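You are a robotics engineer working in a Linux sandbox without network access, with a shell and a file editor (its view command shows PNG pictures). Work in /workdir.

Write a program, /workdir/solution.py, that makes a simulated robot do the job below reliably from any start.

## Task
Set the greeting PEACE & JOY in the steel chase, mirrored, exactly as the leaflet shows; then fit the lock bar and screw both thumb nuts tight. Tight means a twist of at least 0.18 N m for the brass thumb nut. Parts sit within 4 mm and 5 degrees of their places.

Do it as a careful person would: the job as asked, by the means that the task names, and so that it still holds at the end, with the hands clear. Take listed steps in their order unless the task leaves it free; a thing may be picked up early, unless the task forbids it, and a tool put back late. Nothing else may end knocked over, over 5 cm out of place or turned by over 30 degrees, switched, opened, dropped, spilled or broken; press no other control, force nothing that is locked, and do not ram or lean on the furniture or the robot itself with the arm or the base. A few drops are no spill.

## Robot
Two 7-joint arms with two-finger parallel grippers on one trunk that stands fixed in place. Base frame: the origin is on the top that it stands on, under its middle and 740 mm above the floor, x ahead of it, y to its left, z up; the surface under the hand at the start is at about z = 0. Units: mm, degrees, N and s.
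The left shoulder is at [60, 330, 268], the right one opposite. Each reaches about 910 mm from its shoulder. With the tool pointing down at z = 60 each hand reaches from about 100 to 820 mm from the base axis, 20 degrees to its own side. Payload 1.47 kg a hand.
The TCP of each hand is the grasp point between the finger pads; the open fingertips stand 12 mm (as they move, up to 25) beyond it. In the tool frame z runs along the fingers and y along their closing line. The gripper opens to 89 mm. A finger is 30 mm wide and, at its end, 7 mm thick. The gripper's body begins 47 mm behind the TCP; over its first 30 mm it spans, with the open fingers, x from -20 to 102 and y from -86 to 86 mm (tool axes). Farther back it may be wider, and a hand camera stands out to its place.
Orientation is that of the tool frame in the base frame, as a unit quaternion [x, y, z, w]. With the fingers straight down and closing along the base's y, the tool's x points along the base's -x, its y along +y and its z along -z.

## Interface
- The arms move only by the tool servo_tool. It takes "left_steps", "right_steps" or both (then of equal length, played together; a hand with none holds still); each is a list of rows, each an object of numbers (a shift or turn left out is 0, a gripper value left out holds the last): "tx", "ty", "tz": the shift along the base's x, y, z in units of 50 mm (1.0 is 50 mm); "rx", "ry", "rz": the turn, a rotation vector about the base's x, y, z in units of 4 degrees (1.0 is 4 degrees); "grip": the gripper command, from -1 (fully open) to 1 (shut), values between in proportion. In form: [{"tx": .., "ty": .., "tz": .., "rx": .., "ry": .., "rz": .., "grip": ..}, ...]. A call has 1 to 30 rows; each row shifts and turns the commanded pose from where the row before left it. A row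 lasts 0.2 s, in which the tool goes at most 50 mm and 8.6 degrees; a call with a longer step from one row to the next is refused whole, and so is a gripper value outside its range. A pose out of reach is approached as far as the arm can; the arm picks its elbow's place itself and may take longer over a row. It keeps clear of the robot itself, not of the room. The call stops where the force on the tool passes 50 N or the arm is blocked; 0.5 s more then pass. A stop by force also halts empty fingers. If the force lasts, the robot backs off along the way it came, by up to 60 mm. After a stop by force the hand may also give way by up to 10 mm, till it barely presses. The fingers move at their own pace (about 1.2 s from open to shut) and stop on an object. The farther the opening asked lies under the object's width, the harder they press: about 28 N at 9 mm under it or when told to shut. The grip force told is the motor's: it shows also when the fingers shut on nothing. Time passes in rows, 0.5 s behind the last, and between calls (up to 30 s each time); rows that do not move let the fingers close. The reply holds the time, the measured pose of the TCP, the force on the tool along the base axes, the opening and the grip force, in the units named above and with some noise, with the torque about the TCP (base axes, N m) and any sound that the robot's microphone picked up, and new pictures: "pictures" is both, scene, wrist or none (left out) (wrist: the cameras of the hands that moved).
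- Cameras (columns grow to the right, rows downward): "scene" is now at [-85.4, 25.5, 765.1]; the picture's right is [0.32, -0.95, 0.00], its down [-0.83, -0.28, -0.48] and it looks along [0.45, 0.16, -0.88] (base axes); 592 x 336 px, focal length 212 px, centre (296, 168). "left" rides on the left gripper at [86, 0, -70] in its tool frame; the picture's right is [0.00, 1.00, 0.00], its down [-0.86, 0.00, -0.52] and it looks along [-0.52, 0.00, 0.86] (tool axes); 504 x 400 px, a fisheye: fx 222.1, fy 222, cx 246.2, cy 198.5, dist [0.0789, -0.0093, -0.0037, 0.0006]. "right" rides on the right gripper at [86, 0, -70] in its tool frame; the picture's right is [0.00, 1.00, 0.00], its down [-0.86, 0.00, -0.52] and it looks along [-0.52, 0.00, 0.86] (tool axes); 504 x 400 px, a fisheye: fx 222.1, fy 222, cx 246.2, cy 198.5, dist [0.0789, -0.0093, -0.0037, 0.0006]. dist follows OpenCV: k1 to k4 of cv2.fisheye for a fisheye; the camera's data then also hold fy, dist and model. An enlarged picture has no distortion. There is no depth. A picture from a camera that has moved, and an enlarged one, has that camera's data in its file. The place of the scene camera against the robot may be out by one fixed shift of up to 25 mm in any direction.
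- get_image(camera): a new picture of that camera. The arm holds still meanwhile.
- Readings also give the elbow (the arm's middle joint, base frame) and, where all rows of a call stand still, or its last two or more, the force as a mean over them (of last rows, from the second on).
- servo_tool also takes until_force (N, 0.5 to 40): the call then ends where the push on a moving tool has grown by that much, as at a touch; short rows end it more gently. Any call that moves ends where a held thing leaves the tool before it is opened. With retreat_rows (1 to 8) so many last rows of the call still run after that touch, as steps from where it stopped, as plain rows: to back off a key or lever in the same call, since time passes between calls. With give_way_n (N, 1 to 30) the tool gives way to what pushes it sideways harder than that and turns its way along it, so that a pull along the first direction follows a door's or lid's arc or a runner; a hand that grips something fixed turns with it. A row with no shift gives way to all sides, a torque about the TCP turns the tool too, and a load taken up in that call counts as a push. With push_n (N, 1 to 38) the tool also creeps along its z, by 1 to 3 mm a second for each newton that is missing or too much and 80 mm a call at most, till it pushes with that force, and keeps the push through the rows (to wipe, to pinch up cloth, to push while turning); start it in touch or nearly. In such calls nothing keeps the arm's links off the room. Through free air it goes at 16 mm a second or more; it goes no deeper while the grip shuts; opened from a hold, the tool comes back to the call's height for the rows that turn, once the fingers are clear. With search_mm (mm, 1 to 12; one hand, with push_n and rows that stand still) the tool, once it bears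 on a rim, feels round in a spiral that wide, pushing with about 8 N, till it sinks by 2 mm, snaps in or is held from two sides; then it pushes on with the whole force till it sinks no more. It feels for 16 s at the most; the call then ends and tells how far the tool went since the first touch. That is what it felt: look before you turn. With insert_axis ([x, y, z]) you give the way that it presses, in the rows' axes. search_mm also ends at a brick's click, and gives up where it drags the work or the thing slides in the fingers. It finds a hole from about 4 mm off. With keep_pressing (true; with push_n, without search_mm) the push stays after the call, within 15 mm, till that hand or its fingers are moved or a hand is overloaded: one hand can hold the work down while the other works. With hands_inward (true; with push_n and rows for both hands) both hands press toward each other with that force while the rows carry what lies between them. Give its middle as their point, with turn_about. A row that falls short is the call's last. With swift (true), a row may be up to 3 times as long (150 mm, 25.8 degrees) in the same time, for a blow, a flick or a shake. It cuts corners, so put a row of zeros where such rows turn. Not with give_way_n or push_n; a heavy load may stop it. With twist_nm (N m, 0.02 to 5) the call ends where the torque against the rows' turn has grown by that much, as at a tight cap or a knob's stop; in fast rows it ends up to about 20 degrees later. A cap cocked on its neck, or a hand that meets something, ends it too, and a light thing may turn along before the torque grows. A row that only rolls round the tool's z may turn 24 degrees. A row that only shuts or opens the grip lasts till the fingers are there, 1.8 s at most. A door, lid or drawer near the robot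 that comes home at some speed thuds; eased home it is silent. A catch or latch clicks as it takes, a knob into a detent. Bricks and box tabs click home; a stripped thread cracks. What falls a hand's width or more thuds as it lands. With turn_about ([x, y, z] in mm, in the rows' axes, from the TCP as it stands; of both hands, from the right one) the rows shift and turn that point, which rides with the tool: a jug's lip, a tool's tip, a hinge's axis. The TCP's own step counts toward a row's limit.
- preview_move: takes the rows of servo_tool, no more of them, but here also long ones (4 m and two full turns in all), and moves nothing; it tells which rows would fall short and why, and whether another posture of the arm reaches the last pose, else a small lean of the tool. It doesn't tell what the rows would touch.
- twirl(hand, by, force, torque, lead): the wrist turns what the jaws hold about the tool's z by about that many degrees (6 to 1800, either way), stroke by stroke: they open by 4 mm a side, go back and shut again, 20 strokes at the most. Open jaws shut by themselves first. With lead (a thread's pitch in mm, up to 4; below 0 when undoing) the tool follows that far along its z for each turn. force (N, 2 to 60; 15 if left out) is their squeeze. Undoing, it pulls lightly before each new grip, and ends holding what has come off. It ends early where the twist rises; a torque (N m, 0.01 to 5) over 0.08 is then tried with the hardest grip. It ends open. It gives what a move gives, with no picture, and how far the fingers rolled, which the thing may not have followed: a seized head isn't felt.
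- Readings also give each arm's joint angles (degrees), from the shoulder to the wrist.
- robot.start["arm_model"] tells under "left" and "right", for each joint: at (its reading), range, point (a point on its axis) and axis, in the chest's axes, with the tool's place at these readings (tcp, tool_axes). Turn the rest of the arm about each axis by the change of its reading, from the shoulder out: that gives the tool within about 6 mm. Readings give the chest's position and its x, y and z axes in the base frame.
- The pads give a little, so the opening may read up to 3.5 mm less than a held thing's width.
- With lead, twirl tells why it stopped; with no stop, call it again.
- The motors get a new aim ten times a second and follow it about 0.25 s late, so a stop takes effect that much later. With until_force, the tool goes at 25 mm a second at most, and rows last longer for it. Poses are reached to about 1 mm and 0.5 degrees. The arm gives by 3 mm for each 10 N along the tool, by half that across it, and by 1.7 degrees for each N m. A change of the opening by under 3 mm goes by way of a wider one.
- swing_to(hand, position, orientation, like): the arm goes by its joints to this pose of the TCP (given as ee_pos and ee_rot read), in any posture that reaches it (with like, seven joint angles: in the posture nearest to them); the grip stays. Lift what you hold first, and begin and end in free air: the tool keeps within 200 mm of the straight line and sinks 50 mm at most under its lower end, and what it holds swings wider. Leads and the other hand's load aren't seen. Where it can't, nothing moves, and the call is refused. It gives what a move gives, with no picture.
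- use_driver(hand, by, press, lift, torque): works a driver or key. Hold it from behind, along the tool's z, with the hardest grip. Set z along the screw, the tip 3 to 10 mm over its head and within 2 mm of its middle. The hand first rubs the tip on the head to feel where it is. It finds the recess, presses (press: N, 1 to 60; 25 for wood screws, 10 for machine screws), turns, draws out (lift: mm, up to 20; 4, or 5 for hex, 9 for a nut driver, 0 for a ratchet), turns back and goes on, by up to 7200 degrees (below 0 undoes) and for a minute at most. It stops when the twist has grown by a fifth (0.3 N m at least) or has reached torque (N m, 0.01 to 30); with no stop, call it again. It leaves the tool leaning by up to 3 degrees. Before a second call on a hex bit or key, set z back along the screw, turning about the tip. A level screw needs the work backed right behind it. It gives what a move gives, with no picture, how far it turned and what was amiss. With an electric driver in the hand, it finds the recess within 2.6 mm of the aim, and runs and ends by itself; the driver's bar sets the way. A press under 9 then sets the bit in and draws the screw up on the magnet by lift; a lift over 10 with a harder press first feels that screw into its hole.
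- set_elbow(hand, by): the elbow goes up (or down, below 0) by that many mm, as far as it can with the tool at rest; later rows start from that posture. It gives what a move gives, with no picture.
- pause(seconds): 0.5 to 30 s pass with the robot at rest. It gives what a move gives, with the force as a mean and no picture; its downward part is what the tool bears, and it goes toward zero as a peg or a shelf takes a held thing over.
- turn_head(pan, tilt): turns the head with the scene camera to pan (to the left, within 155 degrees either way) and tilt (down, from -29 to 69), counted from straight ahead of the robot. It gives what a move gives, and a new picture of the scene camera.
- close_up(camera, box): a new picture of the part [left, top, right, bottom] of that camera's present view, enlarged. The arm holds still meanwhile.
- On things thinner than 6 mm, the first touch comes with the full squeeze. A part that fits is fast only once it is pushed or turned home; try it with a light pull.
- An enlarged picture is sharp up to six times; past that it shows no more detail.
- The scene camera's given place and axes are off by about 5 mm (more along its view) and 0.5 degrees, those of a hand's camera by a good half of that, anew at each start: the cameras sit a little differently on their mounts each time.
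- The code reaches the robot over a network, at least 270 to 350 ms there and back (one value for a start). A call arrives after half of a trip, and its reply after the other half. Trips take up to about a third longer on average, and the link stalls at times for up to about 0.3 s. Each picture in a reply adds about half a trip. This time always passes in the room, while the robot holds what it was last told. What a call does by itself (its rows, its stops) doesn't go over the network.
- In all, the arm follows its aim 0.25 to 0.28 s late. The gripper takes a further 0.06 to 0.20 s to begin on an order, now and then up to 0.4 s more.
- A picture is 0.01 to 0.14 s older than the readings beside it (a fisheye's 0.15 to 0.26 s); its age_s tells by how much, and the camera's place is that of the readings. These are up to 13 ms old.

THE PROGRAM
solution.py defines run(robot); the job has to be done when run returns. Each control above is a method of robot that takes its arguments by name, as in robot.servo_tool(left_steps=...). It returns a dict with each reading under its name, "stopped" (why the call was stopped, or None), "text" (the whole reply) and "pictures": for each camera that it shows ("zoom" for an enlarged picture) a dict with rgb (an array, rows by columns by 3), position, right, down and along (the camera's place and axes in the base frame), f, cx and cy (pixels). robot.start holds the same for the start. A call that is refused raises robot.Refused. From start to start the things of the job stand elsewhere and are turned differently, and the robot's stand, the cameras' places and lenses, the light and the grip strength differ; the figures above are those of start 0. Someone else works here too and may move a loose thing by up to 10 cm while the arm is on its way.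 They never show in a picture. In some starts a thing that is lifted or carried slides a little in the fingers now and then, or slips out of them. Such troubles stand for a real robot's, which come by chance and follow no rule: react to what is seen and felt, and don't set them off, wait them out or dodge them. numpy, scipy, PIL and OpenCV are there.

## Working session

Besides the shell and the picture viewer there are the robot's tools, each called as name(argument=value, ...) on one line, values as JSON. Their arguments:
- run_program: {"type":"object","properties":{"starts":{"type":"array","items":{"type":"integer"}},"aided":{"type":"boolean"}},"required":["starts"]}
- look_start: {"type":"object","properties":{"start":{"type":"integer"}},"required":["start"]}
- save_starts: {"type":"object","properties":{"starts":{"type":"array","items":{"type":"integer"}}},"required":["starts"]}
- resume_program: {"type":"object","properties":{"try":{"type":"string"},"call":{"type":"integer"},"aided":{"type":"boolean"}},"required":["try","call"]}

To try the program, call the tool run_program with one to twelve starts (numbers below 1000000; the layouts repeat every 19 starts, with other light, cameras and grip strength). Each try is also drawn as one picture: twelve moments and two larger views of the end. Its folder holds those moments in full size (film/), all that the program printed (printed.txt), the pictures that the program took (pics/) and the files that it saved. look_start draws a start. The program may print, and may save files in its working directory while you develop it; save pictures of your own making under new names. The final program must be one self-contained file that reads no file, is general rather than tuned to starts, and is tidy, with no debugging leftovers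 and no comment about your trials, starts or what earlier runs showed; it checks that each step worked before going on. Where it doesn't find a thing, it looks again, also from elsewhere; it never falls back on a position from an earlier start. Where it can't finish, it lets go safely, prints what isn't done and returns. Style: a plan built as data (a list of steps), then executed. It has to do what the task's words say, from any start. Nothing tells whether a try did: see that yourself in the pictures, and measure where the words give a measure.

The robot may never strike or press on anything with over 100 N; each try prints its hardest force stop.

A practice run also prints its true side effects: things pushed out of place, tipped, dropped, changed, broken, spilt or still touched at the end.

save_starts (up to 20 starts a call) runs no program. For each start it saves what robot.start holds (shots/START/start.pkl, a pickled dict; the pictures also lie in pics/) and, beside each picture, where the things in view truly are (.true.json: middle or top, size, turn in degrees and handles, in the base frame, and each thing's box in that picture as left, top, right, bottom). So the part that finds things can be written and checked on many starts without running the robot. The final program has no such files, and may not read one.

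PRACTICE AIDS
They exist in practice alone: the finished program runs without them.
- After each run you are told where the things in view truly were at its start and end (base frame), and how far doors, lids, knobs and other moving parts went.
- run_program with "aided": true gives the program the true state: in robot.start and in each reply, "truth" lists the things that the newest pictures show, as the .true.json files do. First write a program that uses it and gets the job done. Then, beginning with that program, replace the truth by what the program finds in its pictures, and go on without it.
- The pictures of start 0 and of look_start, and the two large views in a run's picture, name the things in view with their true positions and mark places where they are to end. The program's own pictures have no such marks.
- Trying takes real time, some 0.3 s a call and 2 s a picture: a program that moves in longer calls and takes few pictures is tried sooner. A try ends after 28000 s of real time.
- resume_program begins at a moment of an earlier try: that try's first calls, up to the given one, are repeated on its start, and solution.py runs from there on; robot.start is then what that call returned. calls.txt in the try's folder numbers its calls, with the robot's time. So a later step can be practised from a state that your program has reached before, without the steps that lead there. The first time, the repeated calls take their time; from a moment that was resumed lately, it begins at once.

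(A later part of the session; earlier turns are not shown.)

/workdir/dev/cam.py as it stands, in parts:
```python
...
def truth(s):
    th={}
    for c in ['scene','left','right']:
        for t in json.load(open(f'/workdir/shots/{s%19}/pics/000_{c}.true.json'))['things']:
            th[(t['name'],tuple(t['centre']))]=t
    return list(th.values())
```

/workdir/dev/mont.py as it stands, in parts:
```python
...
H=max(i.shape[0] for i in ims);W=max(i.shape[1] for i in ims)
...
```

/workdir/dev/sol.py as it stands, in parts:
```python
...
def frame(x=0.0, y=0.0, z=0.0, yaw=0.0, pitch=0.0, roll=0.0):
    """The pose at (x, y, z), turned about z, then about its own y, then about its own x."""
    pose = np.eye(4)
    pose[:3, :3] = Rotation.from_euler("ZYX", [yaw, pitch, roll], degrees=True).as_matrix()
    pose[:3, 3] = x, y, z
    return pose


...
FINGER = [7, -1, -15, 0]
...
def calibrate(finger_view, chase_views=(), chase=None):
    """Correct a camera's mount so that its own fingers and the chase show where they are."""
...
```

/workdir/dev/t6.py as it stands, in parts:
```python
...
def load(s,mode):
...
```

```bash
cd /workdir/dev && cat t6.py cam.py kin.py base.py; cat ../solution.py
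```

```text
import sol,pickle,time,sys
from sol import *
from cam import truth
np.set_printoptions(suppress=True,linewidth=200,precision=2)
def load(s,mode):
    L=pickle.load(open(f'/workdir/runs/006_start{s}/log.pkl','rb'))
    M={h:np.zeros(6) for h in('left','right')}; V={h:[] for h in M}; F={}
    for l in L:
        h=l['hand']
        if h=='scene': continue
        v=View(l['pic'],l['read'][h+'_ee_pos'],l['read'][h+'_gripper_width'],M[h])
        if mode=='cam': v=View(l['pic'],l['pic']['position']-v.tool[:3,:3]@CAMERA_AT,v.opening,M[h])
        if l['tag']=='finger': F[h]=v
        else: V[h].append(v)
    return M,V,F
if __name__=='__main__':
  for mode in('cam','ee'):
    res=[];fo=[];ce=[]
    for s in range(10):
        M,V,F=load(s,mode); t=[t for t in truth(s) if 'chase' in t['name']][0]; c0=frame(*t['centre'][:2],0,t['yaw'])
        for h in M:
            sol.FINGER_WEIGHT=.3; calibrate(F[h]); m0=M[h].copy()
            sol.FINGER_WEIGHT=0; c,_,ms=calibrate(F[h],V[h],c0); c,_,ms=calibrate(F[h],V[h],c)
            r=np.concatenate([m.misses(c) for m in ms[1:]]); res.append(np.median(abs(r)))
            m=Match(F[h],fingers_shape(F[h].opening),F[h].tool,2,()); e=-m.misses(F[h].tool)/m.scale
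            if len(e)==186: fo.append([np.median(x) for x in np.split(e,np.cumsum([36,36,17,4,36,36,17]))])
            ce.append(np.r_[c[:2,3]-c0[:2,3],yaw_of(c)-t['yaw']])
            if mode=='cam' and s<4: print(s,h,m0[:3],M[h],ce[-1])
    print(mode,np.mean(res[::2]),np.mean(res[1::2]),len(fo),'\n finger',np.median(fo,0),np.std(fo[::2],0),np.std(fo[1::2],0),'\n chase',np.std(ce[::2],0),np.std(ce[1::2],0),np.std(np.subtract(ce[::2],ce[1::2]),0))
import numpy as np,cv2,json,pickle
def load(f):
    d=json.load(open(f.replace('.png','.json'))); d['rgb']=cv2.imread(f)[:,:,::-1].copy(); return d
def proj(c,P):
    Rm=np.array([c['right'],c['down'],c['along']]); q=(np.asarray(P)-np.array(c['position']))@Rm.T
    if c.get('model')=='fisheye':
        r=np.hypot(q[...,0],q[...,1])+1e-9; th=np.arctan2(r,q[...,2]); k=c['dist']
        td=th*(1+k[0]*th**2+k[1]*th**4+k[2]*th**6+k[3]*th**8)
        return np.stack([c['cx']+c['f']*td*q[...,0]/r,c['cy']+c['fy']*td*q[...,1]/r],-1)
    z=np.maximum(q[...,2],1e-3)
    return np.stack([c['cx']+c['f']*q[...,0]/z,c['cy']+c.get('fy',c['f'])*q[...,1]/z],-1)
def ortho(c,x0,x1,y0,y1,res,z):
    X,Y=np.meshgrid(np.arange(x1,x0,-res),np.arange(y1,y0,-res),indexing='ij')
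    uv=proj(c,np.stack([X,Y,np.full_like(X,z,dtype=float)],-1)).astype(np.float32)
    return cv2.remap(c['rgb'],uv[...,0],uv[...,1],cv2.INTER_LINEAR)
def truth(s):
    th={}
    for c in ['scene','left','right']:
        for t in json.load(open(f'/workdir/shots/{s%19}/pics/000_{c}.true.json'))['things']:
            th[(t['name'],tuple(t['centre']))]=t
    return list(th.values())
def rodrigues(axis, angle):
    x, y, z = axis
    k = np.array([[0, -z, y], [z, 0, -x], [-y, x, 0]])
    return np.eye(3) + np.sin(angle) * k + (1 - np.cos(angle)) * (k @ k)
class Kin:
    def __init__(s, start, h):
        m=start['arm_model'][h]; c=np.array(start['chest position'])
        s.at=np.array(m['at']); s.lim=np.array(m['range']); s.pts=np.array(m['point'])+c; s.ax=np.array(m['axis']); s.ax/=np.linalg.norm(s.ax,axis=1)[:,None]
        s.tcp=np.array(m['tcp'])+c; s.R0=R.from_matrix(np.array(m['tool_axes']).T).as_matrix()
    def fk(s,q):
        M=np.eye(3); t=np.zeros(3); P=[];A=[]
        for p,a,d in zip(s.pts,s.ax,np.radians(q-s.at)):
            P.append(M@p+t);A.append(M@a); M=M@rodrigues(a,d); t=P[-1]-M@p
        return M@s.tcp+t,M@s.R0,np.array(P),np.array(A)
    def ik(s,p,M,q,n=60):
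        q=np.array(q,float)
        for i in range(n):
            t,Rm,P,A=s.fk(q); e=np.r_[(p-t)/300,R.from_matrix(M@Rm.T).as_rotvec()]
            J=np.vstack([np.cross(A,t-P).T/300,A.T]); Ji=J.T@np.linalg.inv(J@J.T+1e-4*np.eye(6))
            g=np.zeros(7); g[2]=-np.radians(q[2])*.5*(i<n-10)
            d=Ji@e+g-Ji@(J@g); d*=min(1,.3/np.abs(d).max())
            q=np.clip(q+np.degrees(d),s.lim[:,0],s.lim[:,1])
        return q,np.linalg.norm(e)
import numpy as np, cv2, pickle, time
from scipy.spatial.transform import Rotation as R
def down(yaw,pitch=0,roll=0): return R.from_euler('z',yaw,degrees=True)*R.from_quat([0,1,0,0])*R.from_euler('y',pitch,degrees=True)*R.from_euler('x',roll,degrees=True)
class B:
    def __init__(s,robot): s.r=robot; s.s=robot.start; s.log=[]
    def pose(s,h): return np.array(s.s[h+'_ee_pos']),R.from_quat(s.s[h+'_ee_rot'])
    def rows(s,h,p,q,step=40):
        p0,r0=s.pose(h)
        d=np.array(p)-p0; w=np.degrees((q*r0.inv()).as_rotvec())
        n=int(max(np.linalg.norm(d)/step,np.linalg.norm(w)/8))+1
        return [dict(tx=d[0]/n/50,ty=d[1]/n/50,tz=d[2]/n/50,rx=w[0]/n/4,ry=w[1]/n/4,rz=w[2]/n/4)]*n
    def move(s,h,p,q,step=40,**kw):
        while True:
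            rows=s.rows(h,p,q,step)
            s.s=s.r.servo_tool(**{h+'_steps':rows[:30]},**kw)
            if len(rows)<=30 or s.s['stopped']: break
        print('mv',h,np.round(p,1),'->',s.s[h+'_ee_pos'],np.round(np.degrees((s.pose(h)[1]*q.inv()).as_rotvec()),2),s.s[h+'_joint angles'],s.s[h+'_ft_force'],s.s['stopped'])
    def grip(s,h,g):
        s.s=s.r.servo_tool(**{h+'_steps':[dict(grip=g)]}); print('grip',g,s.s[h+'_gripper_width'],s.s[h+'_grip_force'],s.s[h+'_ft_force'],s.s['stopped'])
    def pic(s,h,box=None,tag=''):
        r=s.r.get_image(camera=h) if box is None else s.r.close_up(camera=h,box=box)
        p=r['pictures'][h if box is None else 'zoom']
        s.log.append(dict(tag=tag,hand=h,pic=p,box=box,read={k:v for k,v in s.s.items() if k!='pictures'},reply={k:v for k,v in r.items() if k!='pictures'}))
        return p
    def save(s): pickle.dump(s.log,open('log.pkl','wb'))
def proj(c,P):
    Rm=np.array([c['right'],c['down'],c['along']]); q=(np.asarray(P)-np.array(c['position']))@Rm.T
    if c.get('model')=='fisheye':
        r=np.hypot(q[...,0],q[...,1])+1e-9; th=np.arctan2(r,q[...,2]); k=c['dist']
        td=th*(1+k[0]*th**2+k[1]*th**4+k[2]*th**6+k[3]*th**8)
        return np.stack([c['cx']+c['f']*td*q[...,0]/r,c['cy']+c['fy']*td*q[...,1]/r],-1)
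    z=np.maximum(q[...,2],1e-3)
    return np.stack([c['cx']+c['f']*q[...,0]/z,c['cy']+c.get('fy',c['f'])*q[...,1]/z],-1)
def camnow(b,h):
    c=dict(b.r.start['pictures'][h]); p,q=b.pose(h)
    c['position']=p+q.apply([86,0,-70]); c['right'],c['down'],c['along']=q.apply([[0,1,0],[-.856,0,-.517],[-.517,0,.856]])
    return c
def zoom(b,h,P,rad,tag=''):
    c=camnow(b,h); P=np.array(P,float)
    uv=proj(c,P); r=222*rad/np.linalg.norm(P-c['position'])
    return b.pic(h,[max(0,uv[0]-r),max(0,uv[1]-r),min(504,uv[0]+r),min(400,uv[1]+r)],tag)
def view(b,h,P,dist,q,off=0):
    d=np.array([-np.sin(np.radians(off)),0,np.cos(np.radians(off))])
    b.move(h,np.array(P)-q.apply(np.array([86,0,-70])+d*dist),q)
    b.s=b.r.pause(seconds=0.5)
import numpy as np, cv2, pickle, time
from scipy.spatial.transform import Rotation as R
def down(yaw,pitch=0,roll=0): return R.from_euler('z',yaw,degrees=True)*R.from_quat([0,1,0,0])*R.from_euler('y',pitch,degrees=True)*R.from_euler('x',roll,degrees=True)
class B:
    def __init__(s,robot): s.r=robot; s.s=robot.start; s.log=[]
    def pose(s,h): return np.array(s.s[h+'_ee_pos']),R.from_quat(s.s[h+'_ee_rot'])
    def rows(s,h,p,q,step=40):
        p0,r0=s.pose(h)
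        d=np.array(p)-p0; w=np.degrees((q*r0.inv()).as_rotvec())
        n=int(max(np.linalg.norm(d)/step,np.linalg.norm(w)/8))+1
        return [dict(tx=d[0]/n/50,ty=d[1]/n/50,tz=d[2]/n/50,rx=w[0]/n/4,ry=w[1]/n/4,rz=w[2]/n/4)]*n
    def move(s,h,p,q,step=40,**kw):
        while True:
            rows=s.rows(h,p,q,step)
            s.s=s.r.servo_tool(**{h+'_steps':rows[:30]},**kw)
            if len(rows)<=30 or s.s['stopped']: break
        print('mv',h,np.round(p,1),'->',s.s[h+'_ee_pos'],np.round(np.degrees((s.pose(h)[1]*q.inv()).as_rotvec()),2),s.s[h+'_joint angles'],s.s[h+'_ft_force'],s.s['stopped'])
    def grip(s,h,g):
        s.s=s.r.servo_tool(**{h+'_steps':[dict(grip=g)]}); print('grip',g,s.s[h+'_gripper_width'],s.s[h+'_grip_force'],s.s[h+'_ft_force'],s.s['stopped'])
    def pic(s,h,box=None,tag=''):
        r=s.r.get_image(camera=h) if box is None else s.r.close_up(camera=h,box=box)
        p=r['pictures'][h if box is None else 'zoom']
        s.log.append(dict(tag=tag,hand=h,pic=p,box=box,read={k:v for k,v in s.s.items() if k!='pictures'},reply={k:v for k,v in r.items() if k!='pictures'}))
        return p
    def save(s): pickle.dump(s.log,open('log.pkl','wb'))
def proj(c,P):
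    Rm=np.array([c['right'],c['down'],c['along']]); q=(np.asarray(P)-np.array(c['position']))@Rm.T
    if c.get('model')=='fisheye':
        r=np.hypot(q[...,0],q[...,1])+1e-9; th=np.arctan2(r,q[...,2]); k=c['dist']
        td=th*(1+k[0]*th**2+k[1]*th**4+k[2]*th**6+k[3]*th**8)
        return np.stack([c['cx']+c['f']*td*q[...,0]/r,c['cy']+c['fy']*td*q[...,1]/r],-1)
    z=np.maximum(q[...,2],1e-3)
    return np.stack([c['cx']+c['f']*q[...,0]/z,c['cy']+c.get('fy',c['f'])*q[...,1]/z],-1)
def camnow(b,h):
    c=dict(b.r.start['pictures'][h]); p,q=b.pose(h)
    c['position']=p+q.apply([86,0,-70]); c['right'],c['down'],c['along']=q.apply([[0,1,0],[-.856,0,-.517],[-.517,0,.856]])
    return c
def zoom(b,h,P,rad,tag=''):
    c=camnow(b,h); P=np.array(P,float)
    uv=proj(c,P); r=222*rad/np.linalg.norm(P-c['position'])
    return b.pic(h,[max(0,uv[0]-r),max(0,uv[1]-r),min(504,uv[0]+r),min(400,uv[1]+r)],tag)
def view(b,h,P,dist,q,off=0):
    d=np.array([-np.sin(np.radians(off)),0,np.cos(np.radians(off))])
    b.move(h,np.array(P)-q.apply(np.array([86,0,-70])+d*dist),q)
    b.s=b.r.pause(seconds=0.5)
import sys
def run(robot):
    global print
    f=open('out.txt','w'); import builtins
    print=lambda *a: builtins.print(*a,file=f,flush=True)
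    b=B(robot)
    b.s=robot.servo_tool(left_steps=[dict(grip=-.1)],right_steps=[dict(grip=-.1)])
    for h,sts in (('right',[(410,160,0),(410,-20,0),(300,20,-90),(190,-10,-179),(190,150,-179),(330,-220,-90)]),('left',[(410,500,0),(410,350,-5),(330,330,-90),(280,320,-180),(190,510,-180)])):
        for i,(x,y,yaw) in enumerate(sts):
            b.move(h,[x,y,230 if i<5 else 280],down(yaw))
            if i<5: b.pic(h,[160,5,332,240],'survey')
            if i==3: b.pic(h,[170,190,322,300],'finger')
    b.s=robot.turn_head(pan=20,tilt=50)
    c=b.s['pictures']['scene']; P=np.array([540,170,70]); uv=proj(c,P); r=c['f']*150/900
    b.pic('scene',[uv[0]-2*r,uv[1]-r,uv[0]+2*r,uv[1]+r],'leaf')
    b.save()
    if robot.start['left_ee_pos'][1]==536.4:
        h='left'; b.move(h,[330,300,80],down(-90))
        for d in [(0,0,0),(0,0,0),(.5,0,0),(.5,0,0),(-.3,0,0),(-.3,0,0),(0,1,0),(0,-.2,0),(0,0,-2),(0,0,-2),(0,0,-5),(0,0,-5),(0,0,-10),(0,0,10),(0,0,-10),(0,0,10),(0,20,0),(0,-20,0),(0,20,0),(0,-20,0),(0,0,0),(0,0,0)]:
            p,q=b.pose(h); b.s=robot.servo_tool(left_steps=[dict(tx=d[0]/150,ty=d[1]/150,tz=d[2]/150)]*3)
            print(d,(b.pose(h)[0]-p-d).round(1),np.degrees((b.pose(h)[1]*q.inv()).as_rotvec()).round(1),b.s['time'])
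        b.move(h,[150,330,120],down(-90)); print(b.s['text'])
```

View /workdir/start0/pics/000_scene.png

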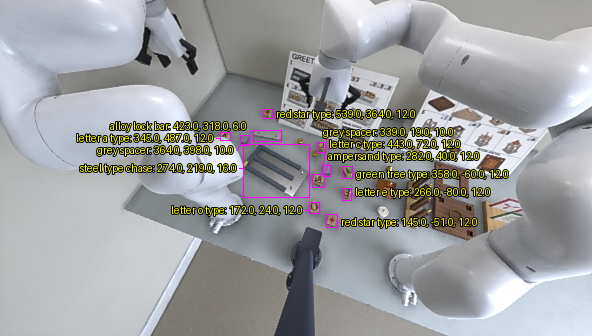

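View /workdir/dev/lay.png

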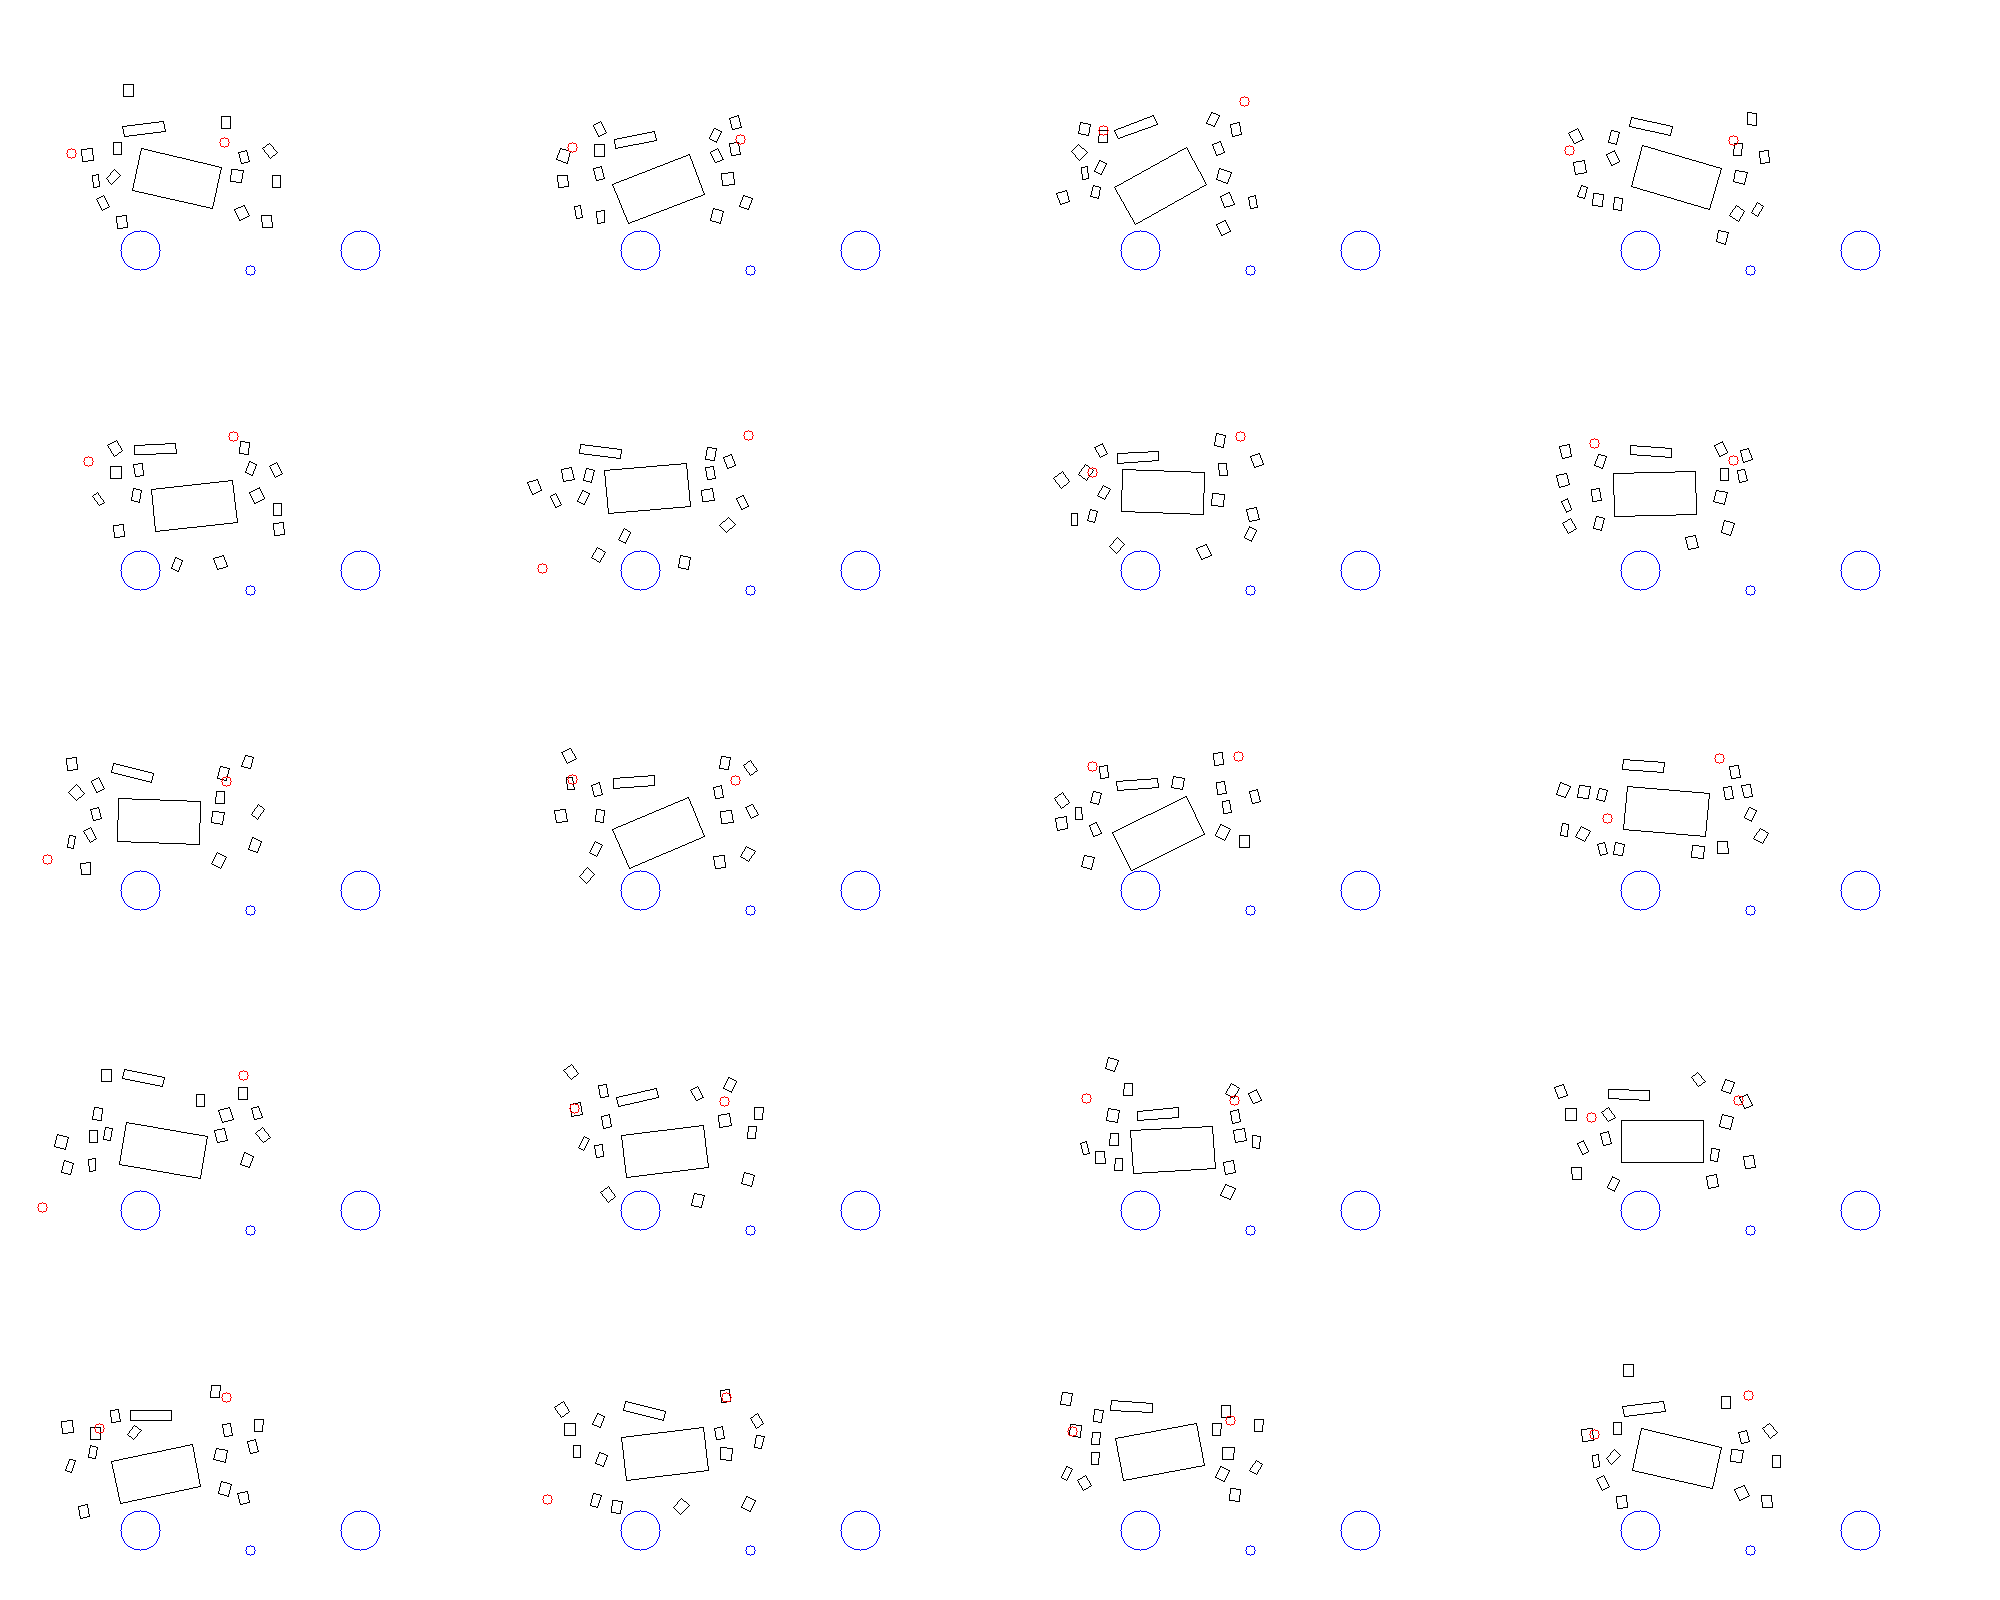

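```bash
cd /workdir/dev && cat lay.py mont.py; ls ../runs; ls ../runs/006_start0 ../runs/006_start0/pics; python3 -c "
from cam import truth
for t in truth(0): print(t)
"; python3 -c "import matplotlib; print(matplotlib.__version__)"; python3 -c "import mujoco" ; python3 --version
```

```text
import json,pickle,numpy as np,cv2
ims=[]
for s in range(20):
    th={}
    for c in ['scene','left','right']:
        for t in json.load(open(f'shots/{s}/pics/000_{c}.true.json'))['things']:
            th[(t['name'],tuple(t['centre']))]=t
    d=pickle.load(open(f'shots/{s}/start.pkl','rb'))
    ch=[t for t in th.values() if 'chase' in t['name']]
    P=np.array([t['centre'] for t in th.values()])
    print(s,len(th),[(c['centre'],c['yaw'],c['size']) for c in ch],P.min(0),P.max(0),d['left_ee_pos'],d['right_ee_pos'],d['head pan, tilt'],d['chest position'])
    print('   ',[(t['name'].replace('letter ','').replace(' type',''),t['size'][0],t['yaw']) for t in sorted(th.values(),key=lambda t:t['name'])])
    im=np.full((400,500,3),255,np.uint8)
    def px(p): return (int(250-p[1]/3),int(330-p[0]/3))
    for t in th.values():
        a=np.radians(t['yaw']);u=np.array([np.cos(a),np.sin(a)]);v=np.array([-u[1],u[0]])
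        c=np.array(t['centre'][:2]);w,h=t['size'][:2]
        pts=[px(c+i*u*w/2+j*v*h/2) for i,j in[(-1,-1),(1,-1),(1,1),(-1,1)]]
        cv2.polylines(im,[np.array(pts)],True,(0,0,0))
    for y in(330,-330): cv2.circle(im,px((60,y)),20,(255,0,0))
    cv2.circle(im,px((0,0)),5,(255,0,0))
    for h in('left','right'): cv2.circle(im,px(d[h+'_ee_pos']),5,(0,0,255))
    cv2.putText(im,str(s),(10,30),0,1,(0,0,0))
    ims.append(im[60:380])
cv2.imwrite('dev/lay.png',np.vstack([np.hstack(ims[i*4:i*4+4]) for i in range(5)]))
ims=[cv2.imread(f'shots/{s}/pics/000_scene.png') for s in range(20)]
print([i.shape for i in ims])
ims=[cv2.resize(i,(592,336)) for i in ims]
cv2.imwrite('dev/sc.png',np.vstack([np.hstack(ims[i*3:i*3+3]) for i in range(3)]))
cv2.imwrite('dev/sc2.png',np.vstack([np.hstack(ims[i*3:i*3+3]) for i in range(3,6)]))
import sys,cv2,numpy as np
out,cols,scale=sys.argv[1],int(sys.argv[2]),float(sys.argv[3])
ims=[cv2.imread(f) for f in sys.argv[4:]]
H=max(i.shape[0] for i in ims);W=max(i.shape[1] for i in ims)
ims=[cv2.copyMakeBorder(i,0,H-i.shape[0],0,W-i.shape[1],0) for i in ims]
while len(ims)%cols: ims.append(np.zeros_like(ims[0]))
m=np.vstack([np.hstack(ims[i:i+cols]) for i in range(0,len(ims),cols)])
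cv2.imwrite(out,cv2.resize(m,None,fx=scale,fy=scale,interpolation=cv2.INTER_CUBIC if scale>1 else cv2.INTER_AREA))
002_start0
003_start0
004_start0
005_start0
006_start0
006_start1
006_start2
006_start3
006_start4
006_start5
006_start6
006_start7
006_start8
006_start9
../runs/006_start0:
calls.txt
film
film.png
log.pkl
out.txt
pics
printed.txt
solution.py

../runs/006_start0/pics:
000_left.json
000_left.png
000_right.json
000_right.png
000_scene.json
000_scene.png
003_zoom.json
003_zoom.png
006_zoom.json
006_zoom.png
008_zoom.json
008_zoom.png
011_zoom.json
011_zoom.png
012_zoom.json
012_zoom.png
014_zoom.json
014_zoom.png
018_zoom.json
018_zoom.png
020_zoom.json
020_zoom.png
023_zoom.json
023_zoom.png
025_zoom.json
025_zoom.png
026_zoom.json
026_zoom.png
029_zoom.json
029_zoom.png
030_scene.json
030_scene.png
031_zoom.json
031_zoom.png
{'name': 'steel type chase', 'centre': [274.0, 219.0, 16.0], 'size': [246.0, 128.0, 32.0], 'yaw': -103.0, 'tilt': 0, 'foot_top_z': [0.0, 32.0], 'box': [252, 1, 427, 132]}
{'name': 'red star type', 'centre': [145.0, -51.0, 12.0], 'size': [30.0, 36.0, 23.0], 'yaw': -89.0, 'tilt': 0, 'foot_top_z': [0.0, 23.0], 'box': [141, -33, 179, 0]}
{'name': 'letter e type', 'centre': [201.0, 441.0, 12.0], 'size': [23.0, 36.0, 23.0], 'yaw': -65.0, 'tilt': 0, 'foot_top_z': [0.0, 23.0], 'box': [433, 31, 463, 69]}
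{'name': 'letter c type', 'centre': [443.0, 72.0, 12.0], 'size': [27.0, 36.0, 23.0], 'yaw': -87.0, 'tilt': 0, 'foot_top_z': [0.0, 23.0], 'box': [235, 151, 252, 174]}
{'name': 'letter a type', 'centre': [345.0, 487.0, 12.0], 'size': [33.0, 36.0, 23.0], 'yaw': -87.0, 'tilt': 0, 'foot_top_z': [0.0, 23.0], 'box': [437, 114, 463, 139]}
{'name': 'letter e type', 'centre': [266.0, -80.0, 12.0], 'size': [23.0, 36.0, 23.0], 'yaw': -91.0, 'tilt': 0, 'foot_top_z': [0.0, 23.0], 'box': [132, 46, 160, 75]}
{'name': 'letter p type', 'centre': [279.0, 410.0, 12.0], 'size': [25.0, 36.0, 23.0], 'yaw': -136.0, 'tilt': 0, 'foot_top_z': [0.0, 23.0], 'box': [415, 70, 445, 102]}
{'name': 'red star type', 'centre': [539.0, 364.0, 12.0], 'size': [30.0, 36.0, 23.0], 'yaw': -92.0, 'tilt': 0, 'foot_top_z': [0.0, 23.0], 'box': [370, 198, 390, 219]}
{'name': 'grey spacer', 'centre': [364.0, 398.0, 10.0], 'size': [25.0, 36.0, 20.0], 'yaw': -91.0, 'tilt': 0, 'foot_top_z': [0.0, 20.0], 'box': [405, 118, 429, 142]}
{'name': 'green tree type', 'centre': [358.0, -60.0, 12.0], 'size': [26.0, 36.0, 23.0], 'yaw': -52.0, 'tilt': 0, 'foot_top_z': [0.0, 23.0], 'box': [148, 102, 179, 132]}
{'name': 'letter y type', 'centre': [145.0, 384.0, 12.0], 'size': [29.0, 36.0, 23.0], 'yaw': -84.0, 'tilt': 0, 'foot_top_z': [0.0, 23.0], 'box': [406, -10, 450, 33]}
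{'name': 'letter o type', 'centre': [172.0, 24.0, 12.0], 'size': [31.0, 36.0, 23.0], 'yaw': -65.0, 'tilt': 0, 'foot_top_z': [0.0, 23.0], 'box': [190, -24, 228, 11]}
{'name': 'letter j type', 'centre': [267.0, 462.0, 12.0], 'size': [19.0, 36.0, 23.0], 'yaw': -82.0, 'tilt': 0, 'foot_top_z': [0.0, 23.0], 'box': [437, 71, 463, 101]}
{'name': 'ampersand type', 'centre': [282.0, 40.0, 12.0], 'size': [35.0, 36.0, 23.0], 'yaw': -96.0, 'tilt': 0, 'foot_top_z': [0.0, 23.0], 'box': [209, 51, 237, 78]}
{'name': 'grey spacer', 'centre': [339.0, 19.0, 10.0], 'size': [25.0, 36.0, 20.0], 'yaw': -76.0, 'tilt': 0, 'foot_top_z': [0.0, 20.0], 'box': [198, 89, 222, 116]}
{'name': 'alloy lock bar', 'centre': [423.0, 318.0, 6.0], 'size': [28.0, 124.0, 12.0], 'yaw': 7.0, 'tilt': 0, 'foot_top_z': [0.0, 12.0], 'box': [343, 142, 406, 169]}
Python 3.13.15Traceback (most recent call last):
  File "<string>", line 1, in <module>
    import matplotlib; print(matplotlib.__version__)
    ^^^^^^^^^^^^^^^^^
ModuleNotFoundError: No module named 'matplotlib'
```

```bash
cd /workdir/dev && cat > t7.py <<'EOF'
import sol,pickle,time,sys
from sol import *
from cam import truth
from t6 import load
np.set_printoptions(suppress=True,linewidth=200,precision=2)
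for FG in ([7,-1,-15,0],[7.25,-1.3,-15,-1.8],[7.25,-1.3,-14.6,-1.8],[7.25,-2,-14,-1.8]):
    sol.FINGER[:]=FG
    D=[];H=[]
    for s in range(10):
        M,V,F=load(s,'cam'); t=[t for t in truth(s) if 'chase' in t['name']][0]; c0=frame(*t['centre'][:2],0,t['yaw'])
        for h in M:
            sol.FINGER_WEIGHT=.3; _,hit,_=calibrate(F[h]); m0=M[h].copy()
            sol.FINGER_WEIGHT=0; c,_,ms=calibrate(F[h],V[h],c0); c,hit2,ms=calibrate(F[h],V[h],c); m1=M[h].copy()
            sol.FINGER_WEIGHT=.3; c,hit3,ms=calibrate(F[h],V[h],c); 
            D.append(np.r_[(m0-m1)[:3],M[h]-m1]); H.append([hit,hit2,hit3])
    print(FG,np.mean(D,0),np.std(D,0),np.min(H,0),np.mean(H,0))
EOF
time python3 t7.py
python3 mont.py a.png 2 1.5 ../runs/006_start0/pics/012_zoom.png ../runs/006_start5/pics/026_zoom.png
```

```text
[7, -1, -15, 0] [-0.44 -0.11  1.45 -0.58 -0.13  0.79 -0.01  0.11  0.03] [0.54 0.58 0.57 0.66 0.45 0.43 0.08 0.13 0.11] [0.85 0.01 0.85] [0.93 0.51 0.92]
[7.25, -1.3, -15, -1.8] [-0.11 -0.1   1.08 -0.08 -0.14  0.76 -0.01  0.01  0.03] [0.55 0.58 0.48 0.67 0.44 0.34 0.08 0.13 0.11] [0.9  0.01 0.89] [0.97 0.58 0.97]
[7.25, -1.3, -14.6, -1.8] [-0.01 -0.1   1.05  0.07 -0.14  0.78 -0.01 -0.01  0.03] [0.56 0.59 0.45 0.67 0.44 0.32 0.08 0.13 0.11] [0.91 0.01 0.91] [0.97 0.61 0.97]
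[7.25, -2, -14, -1.8] [ 0.28 -0.09  0.49  0.42 -0.15  0.45 -0.02 -0.08  0.02] [0.56 0.59 0.45 0.66 0.44 0.29 0.08 0.13 0.1 ] [0.92 0.02 0.92] [0.97 0.68 0.97]
real	0m17.905s
user	0m17.766s
sys	0m0.223s
```

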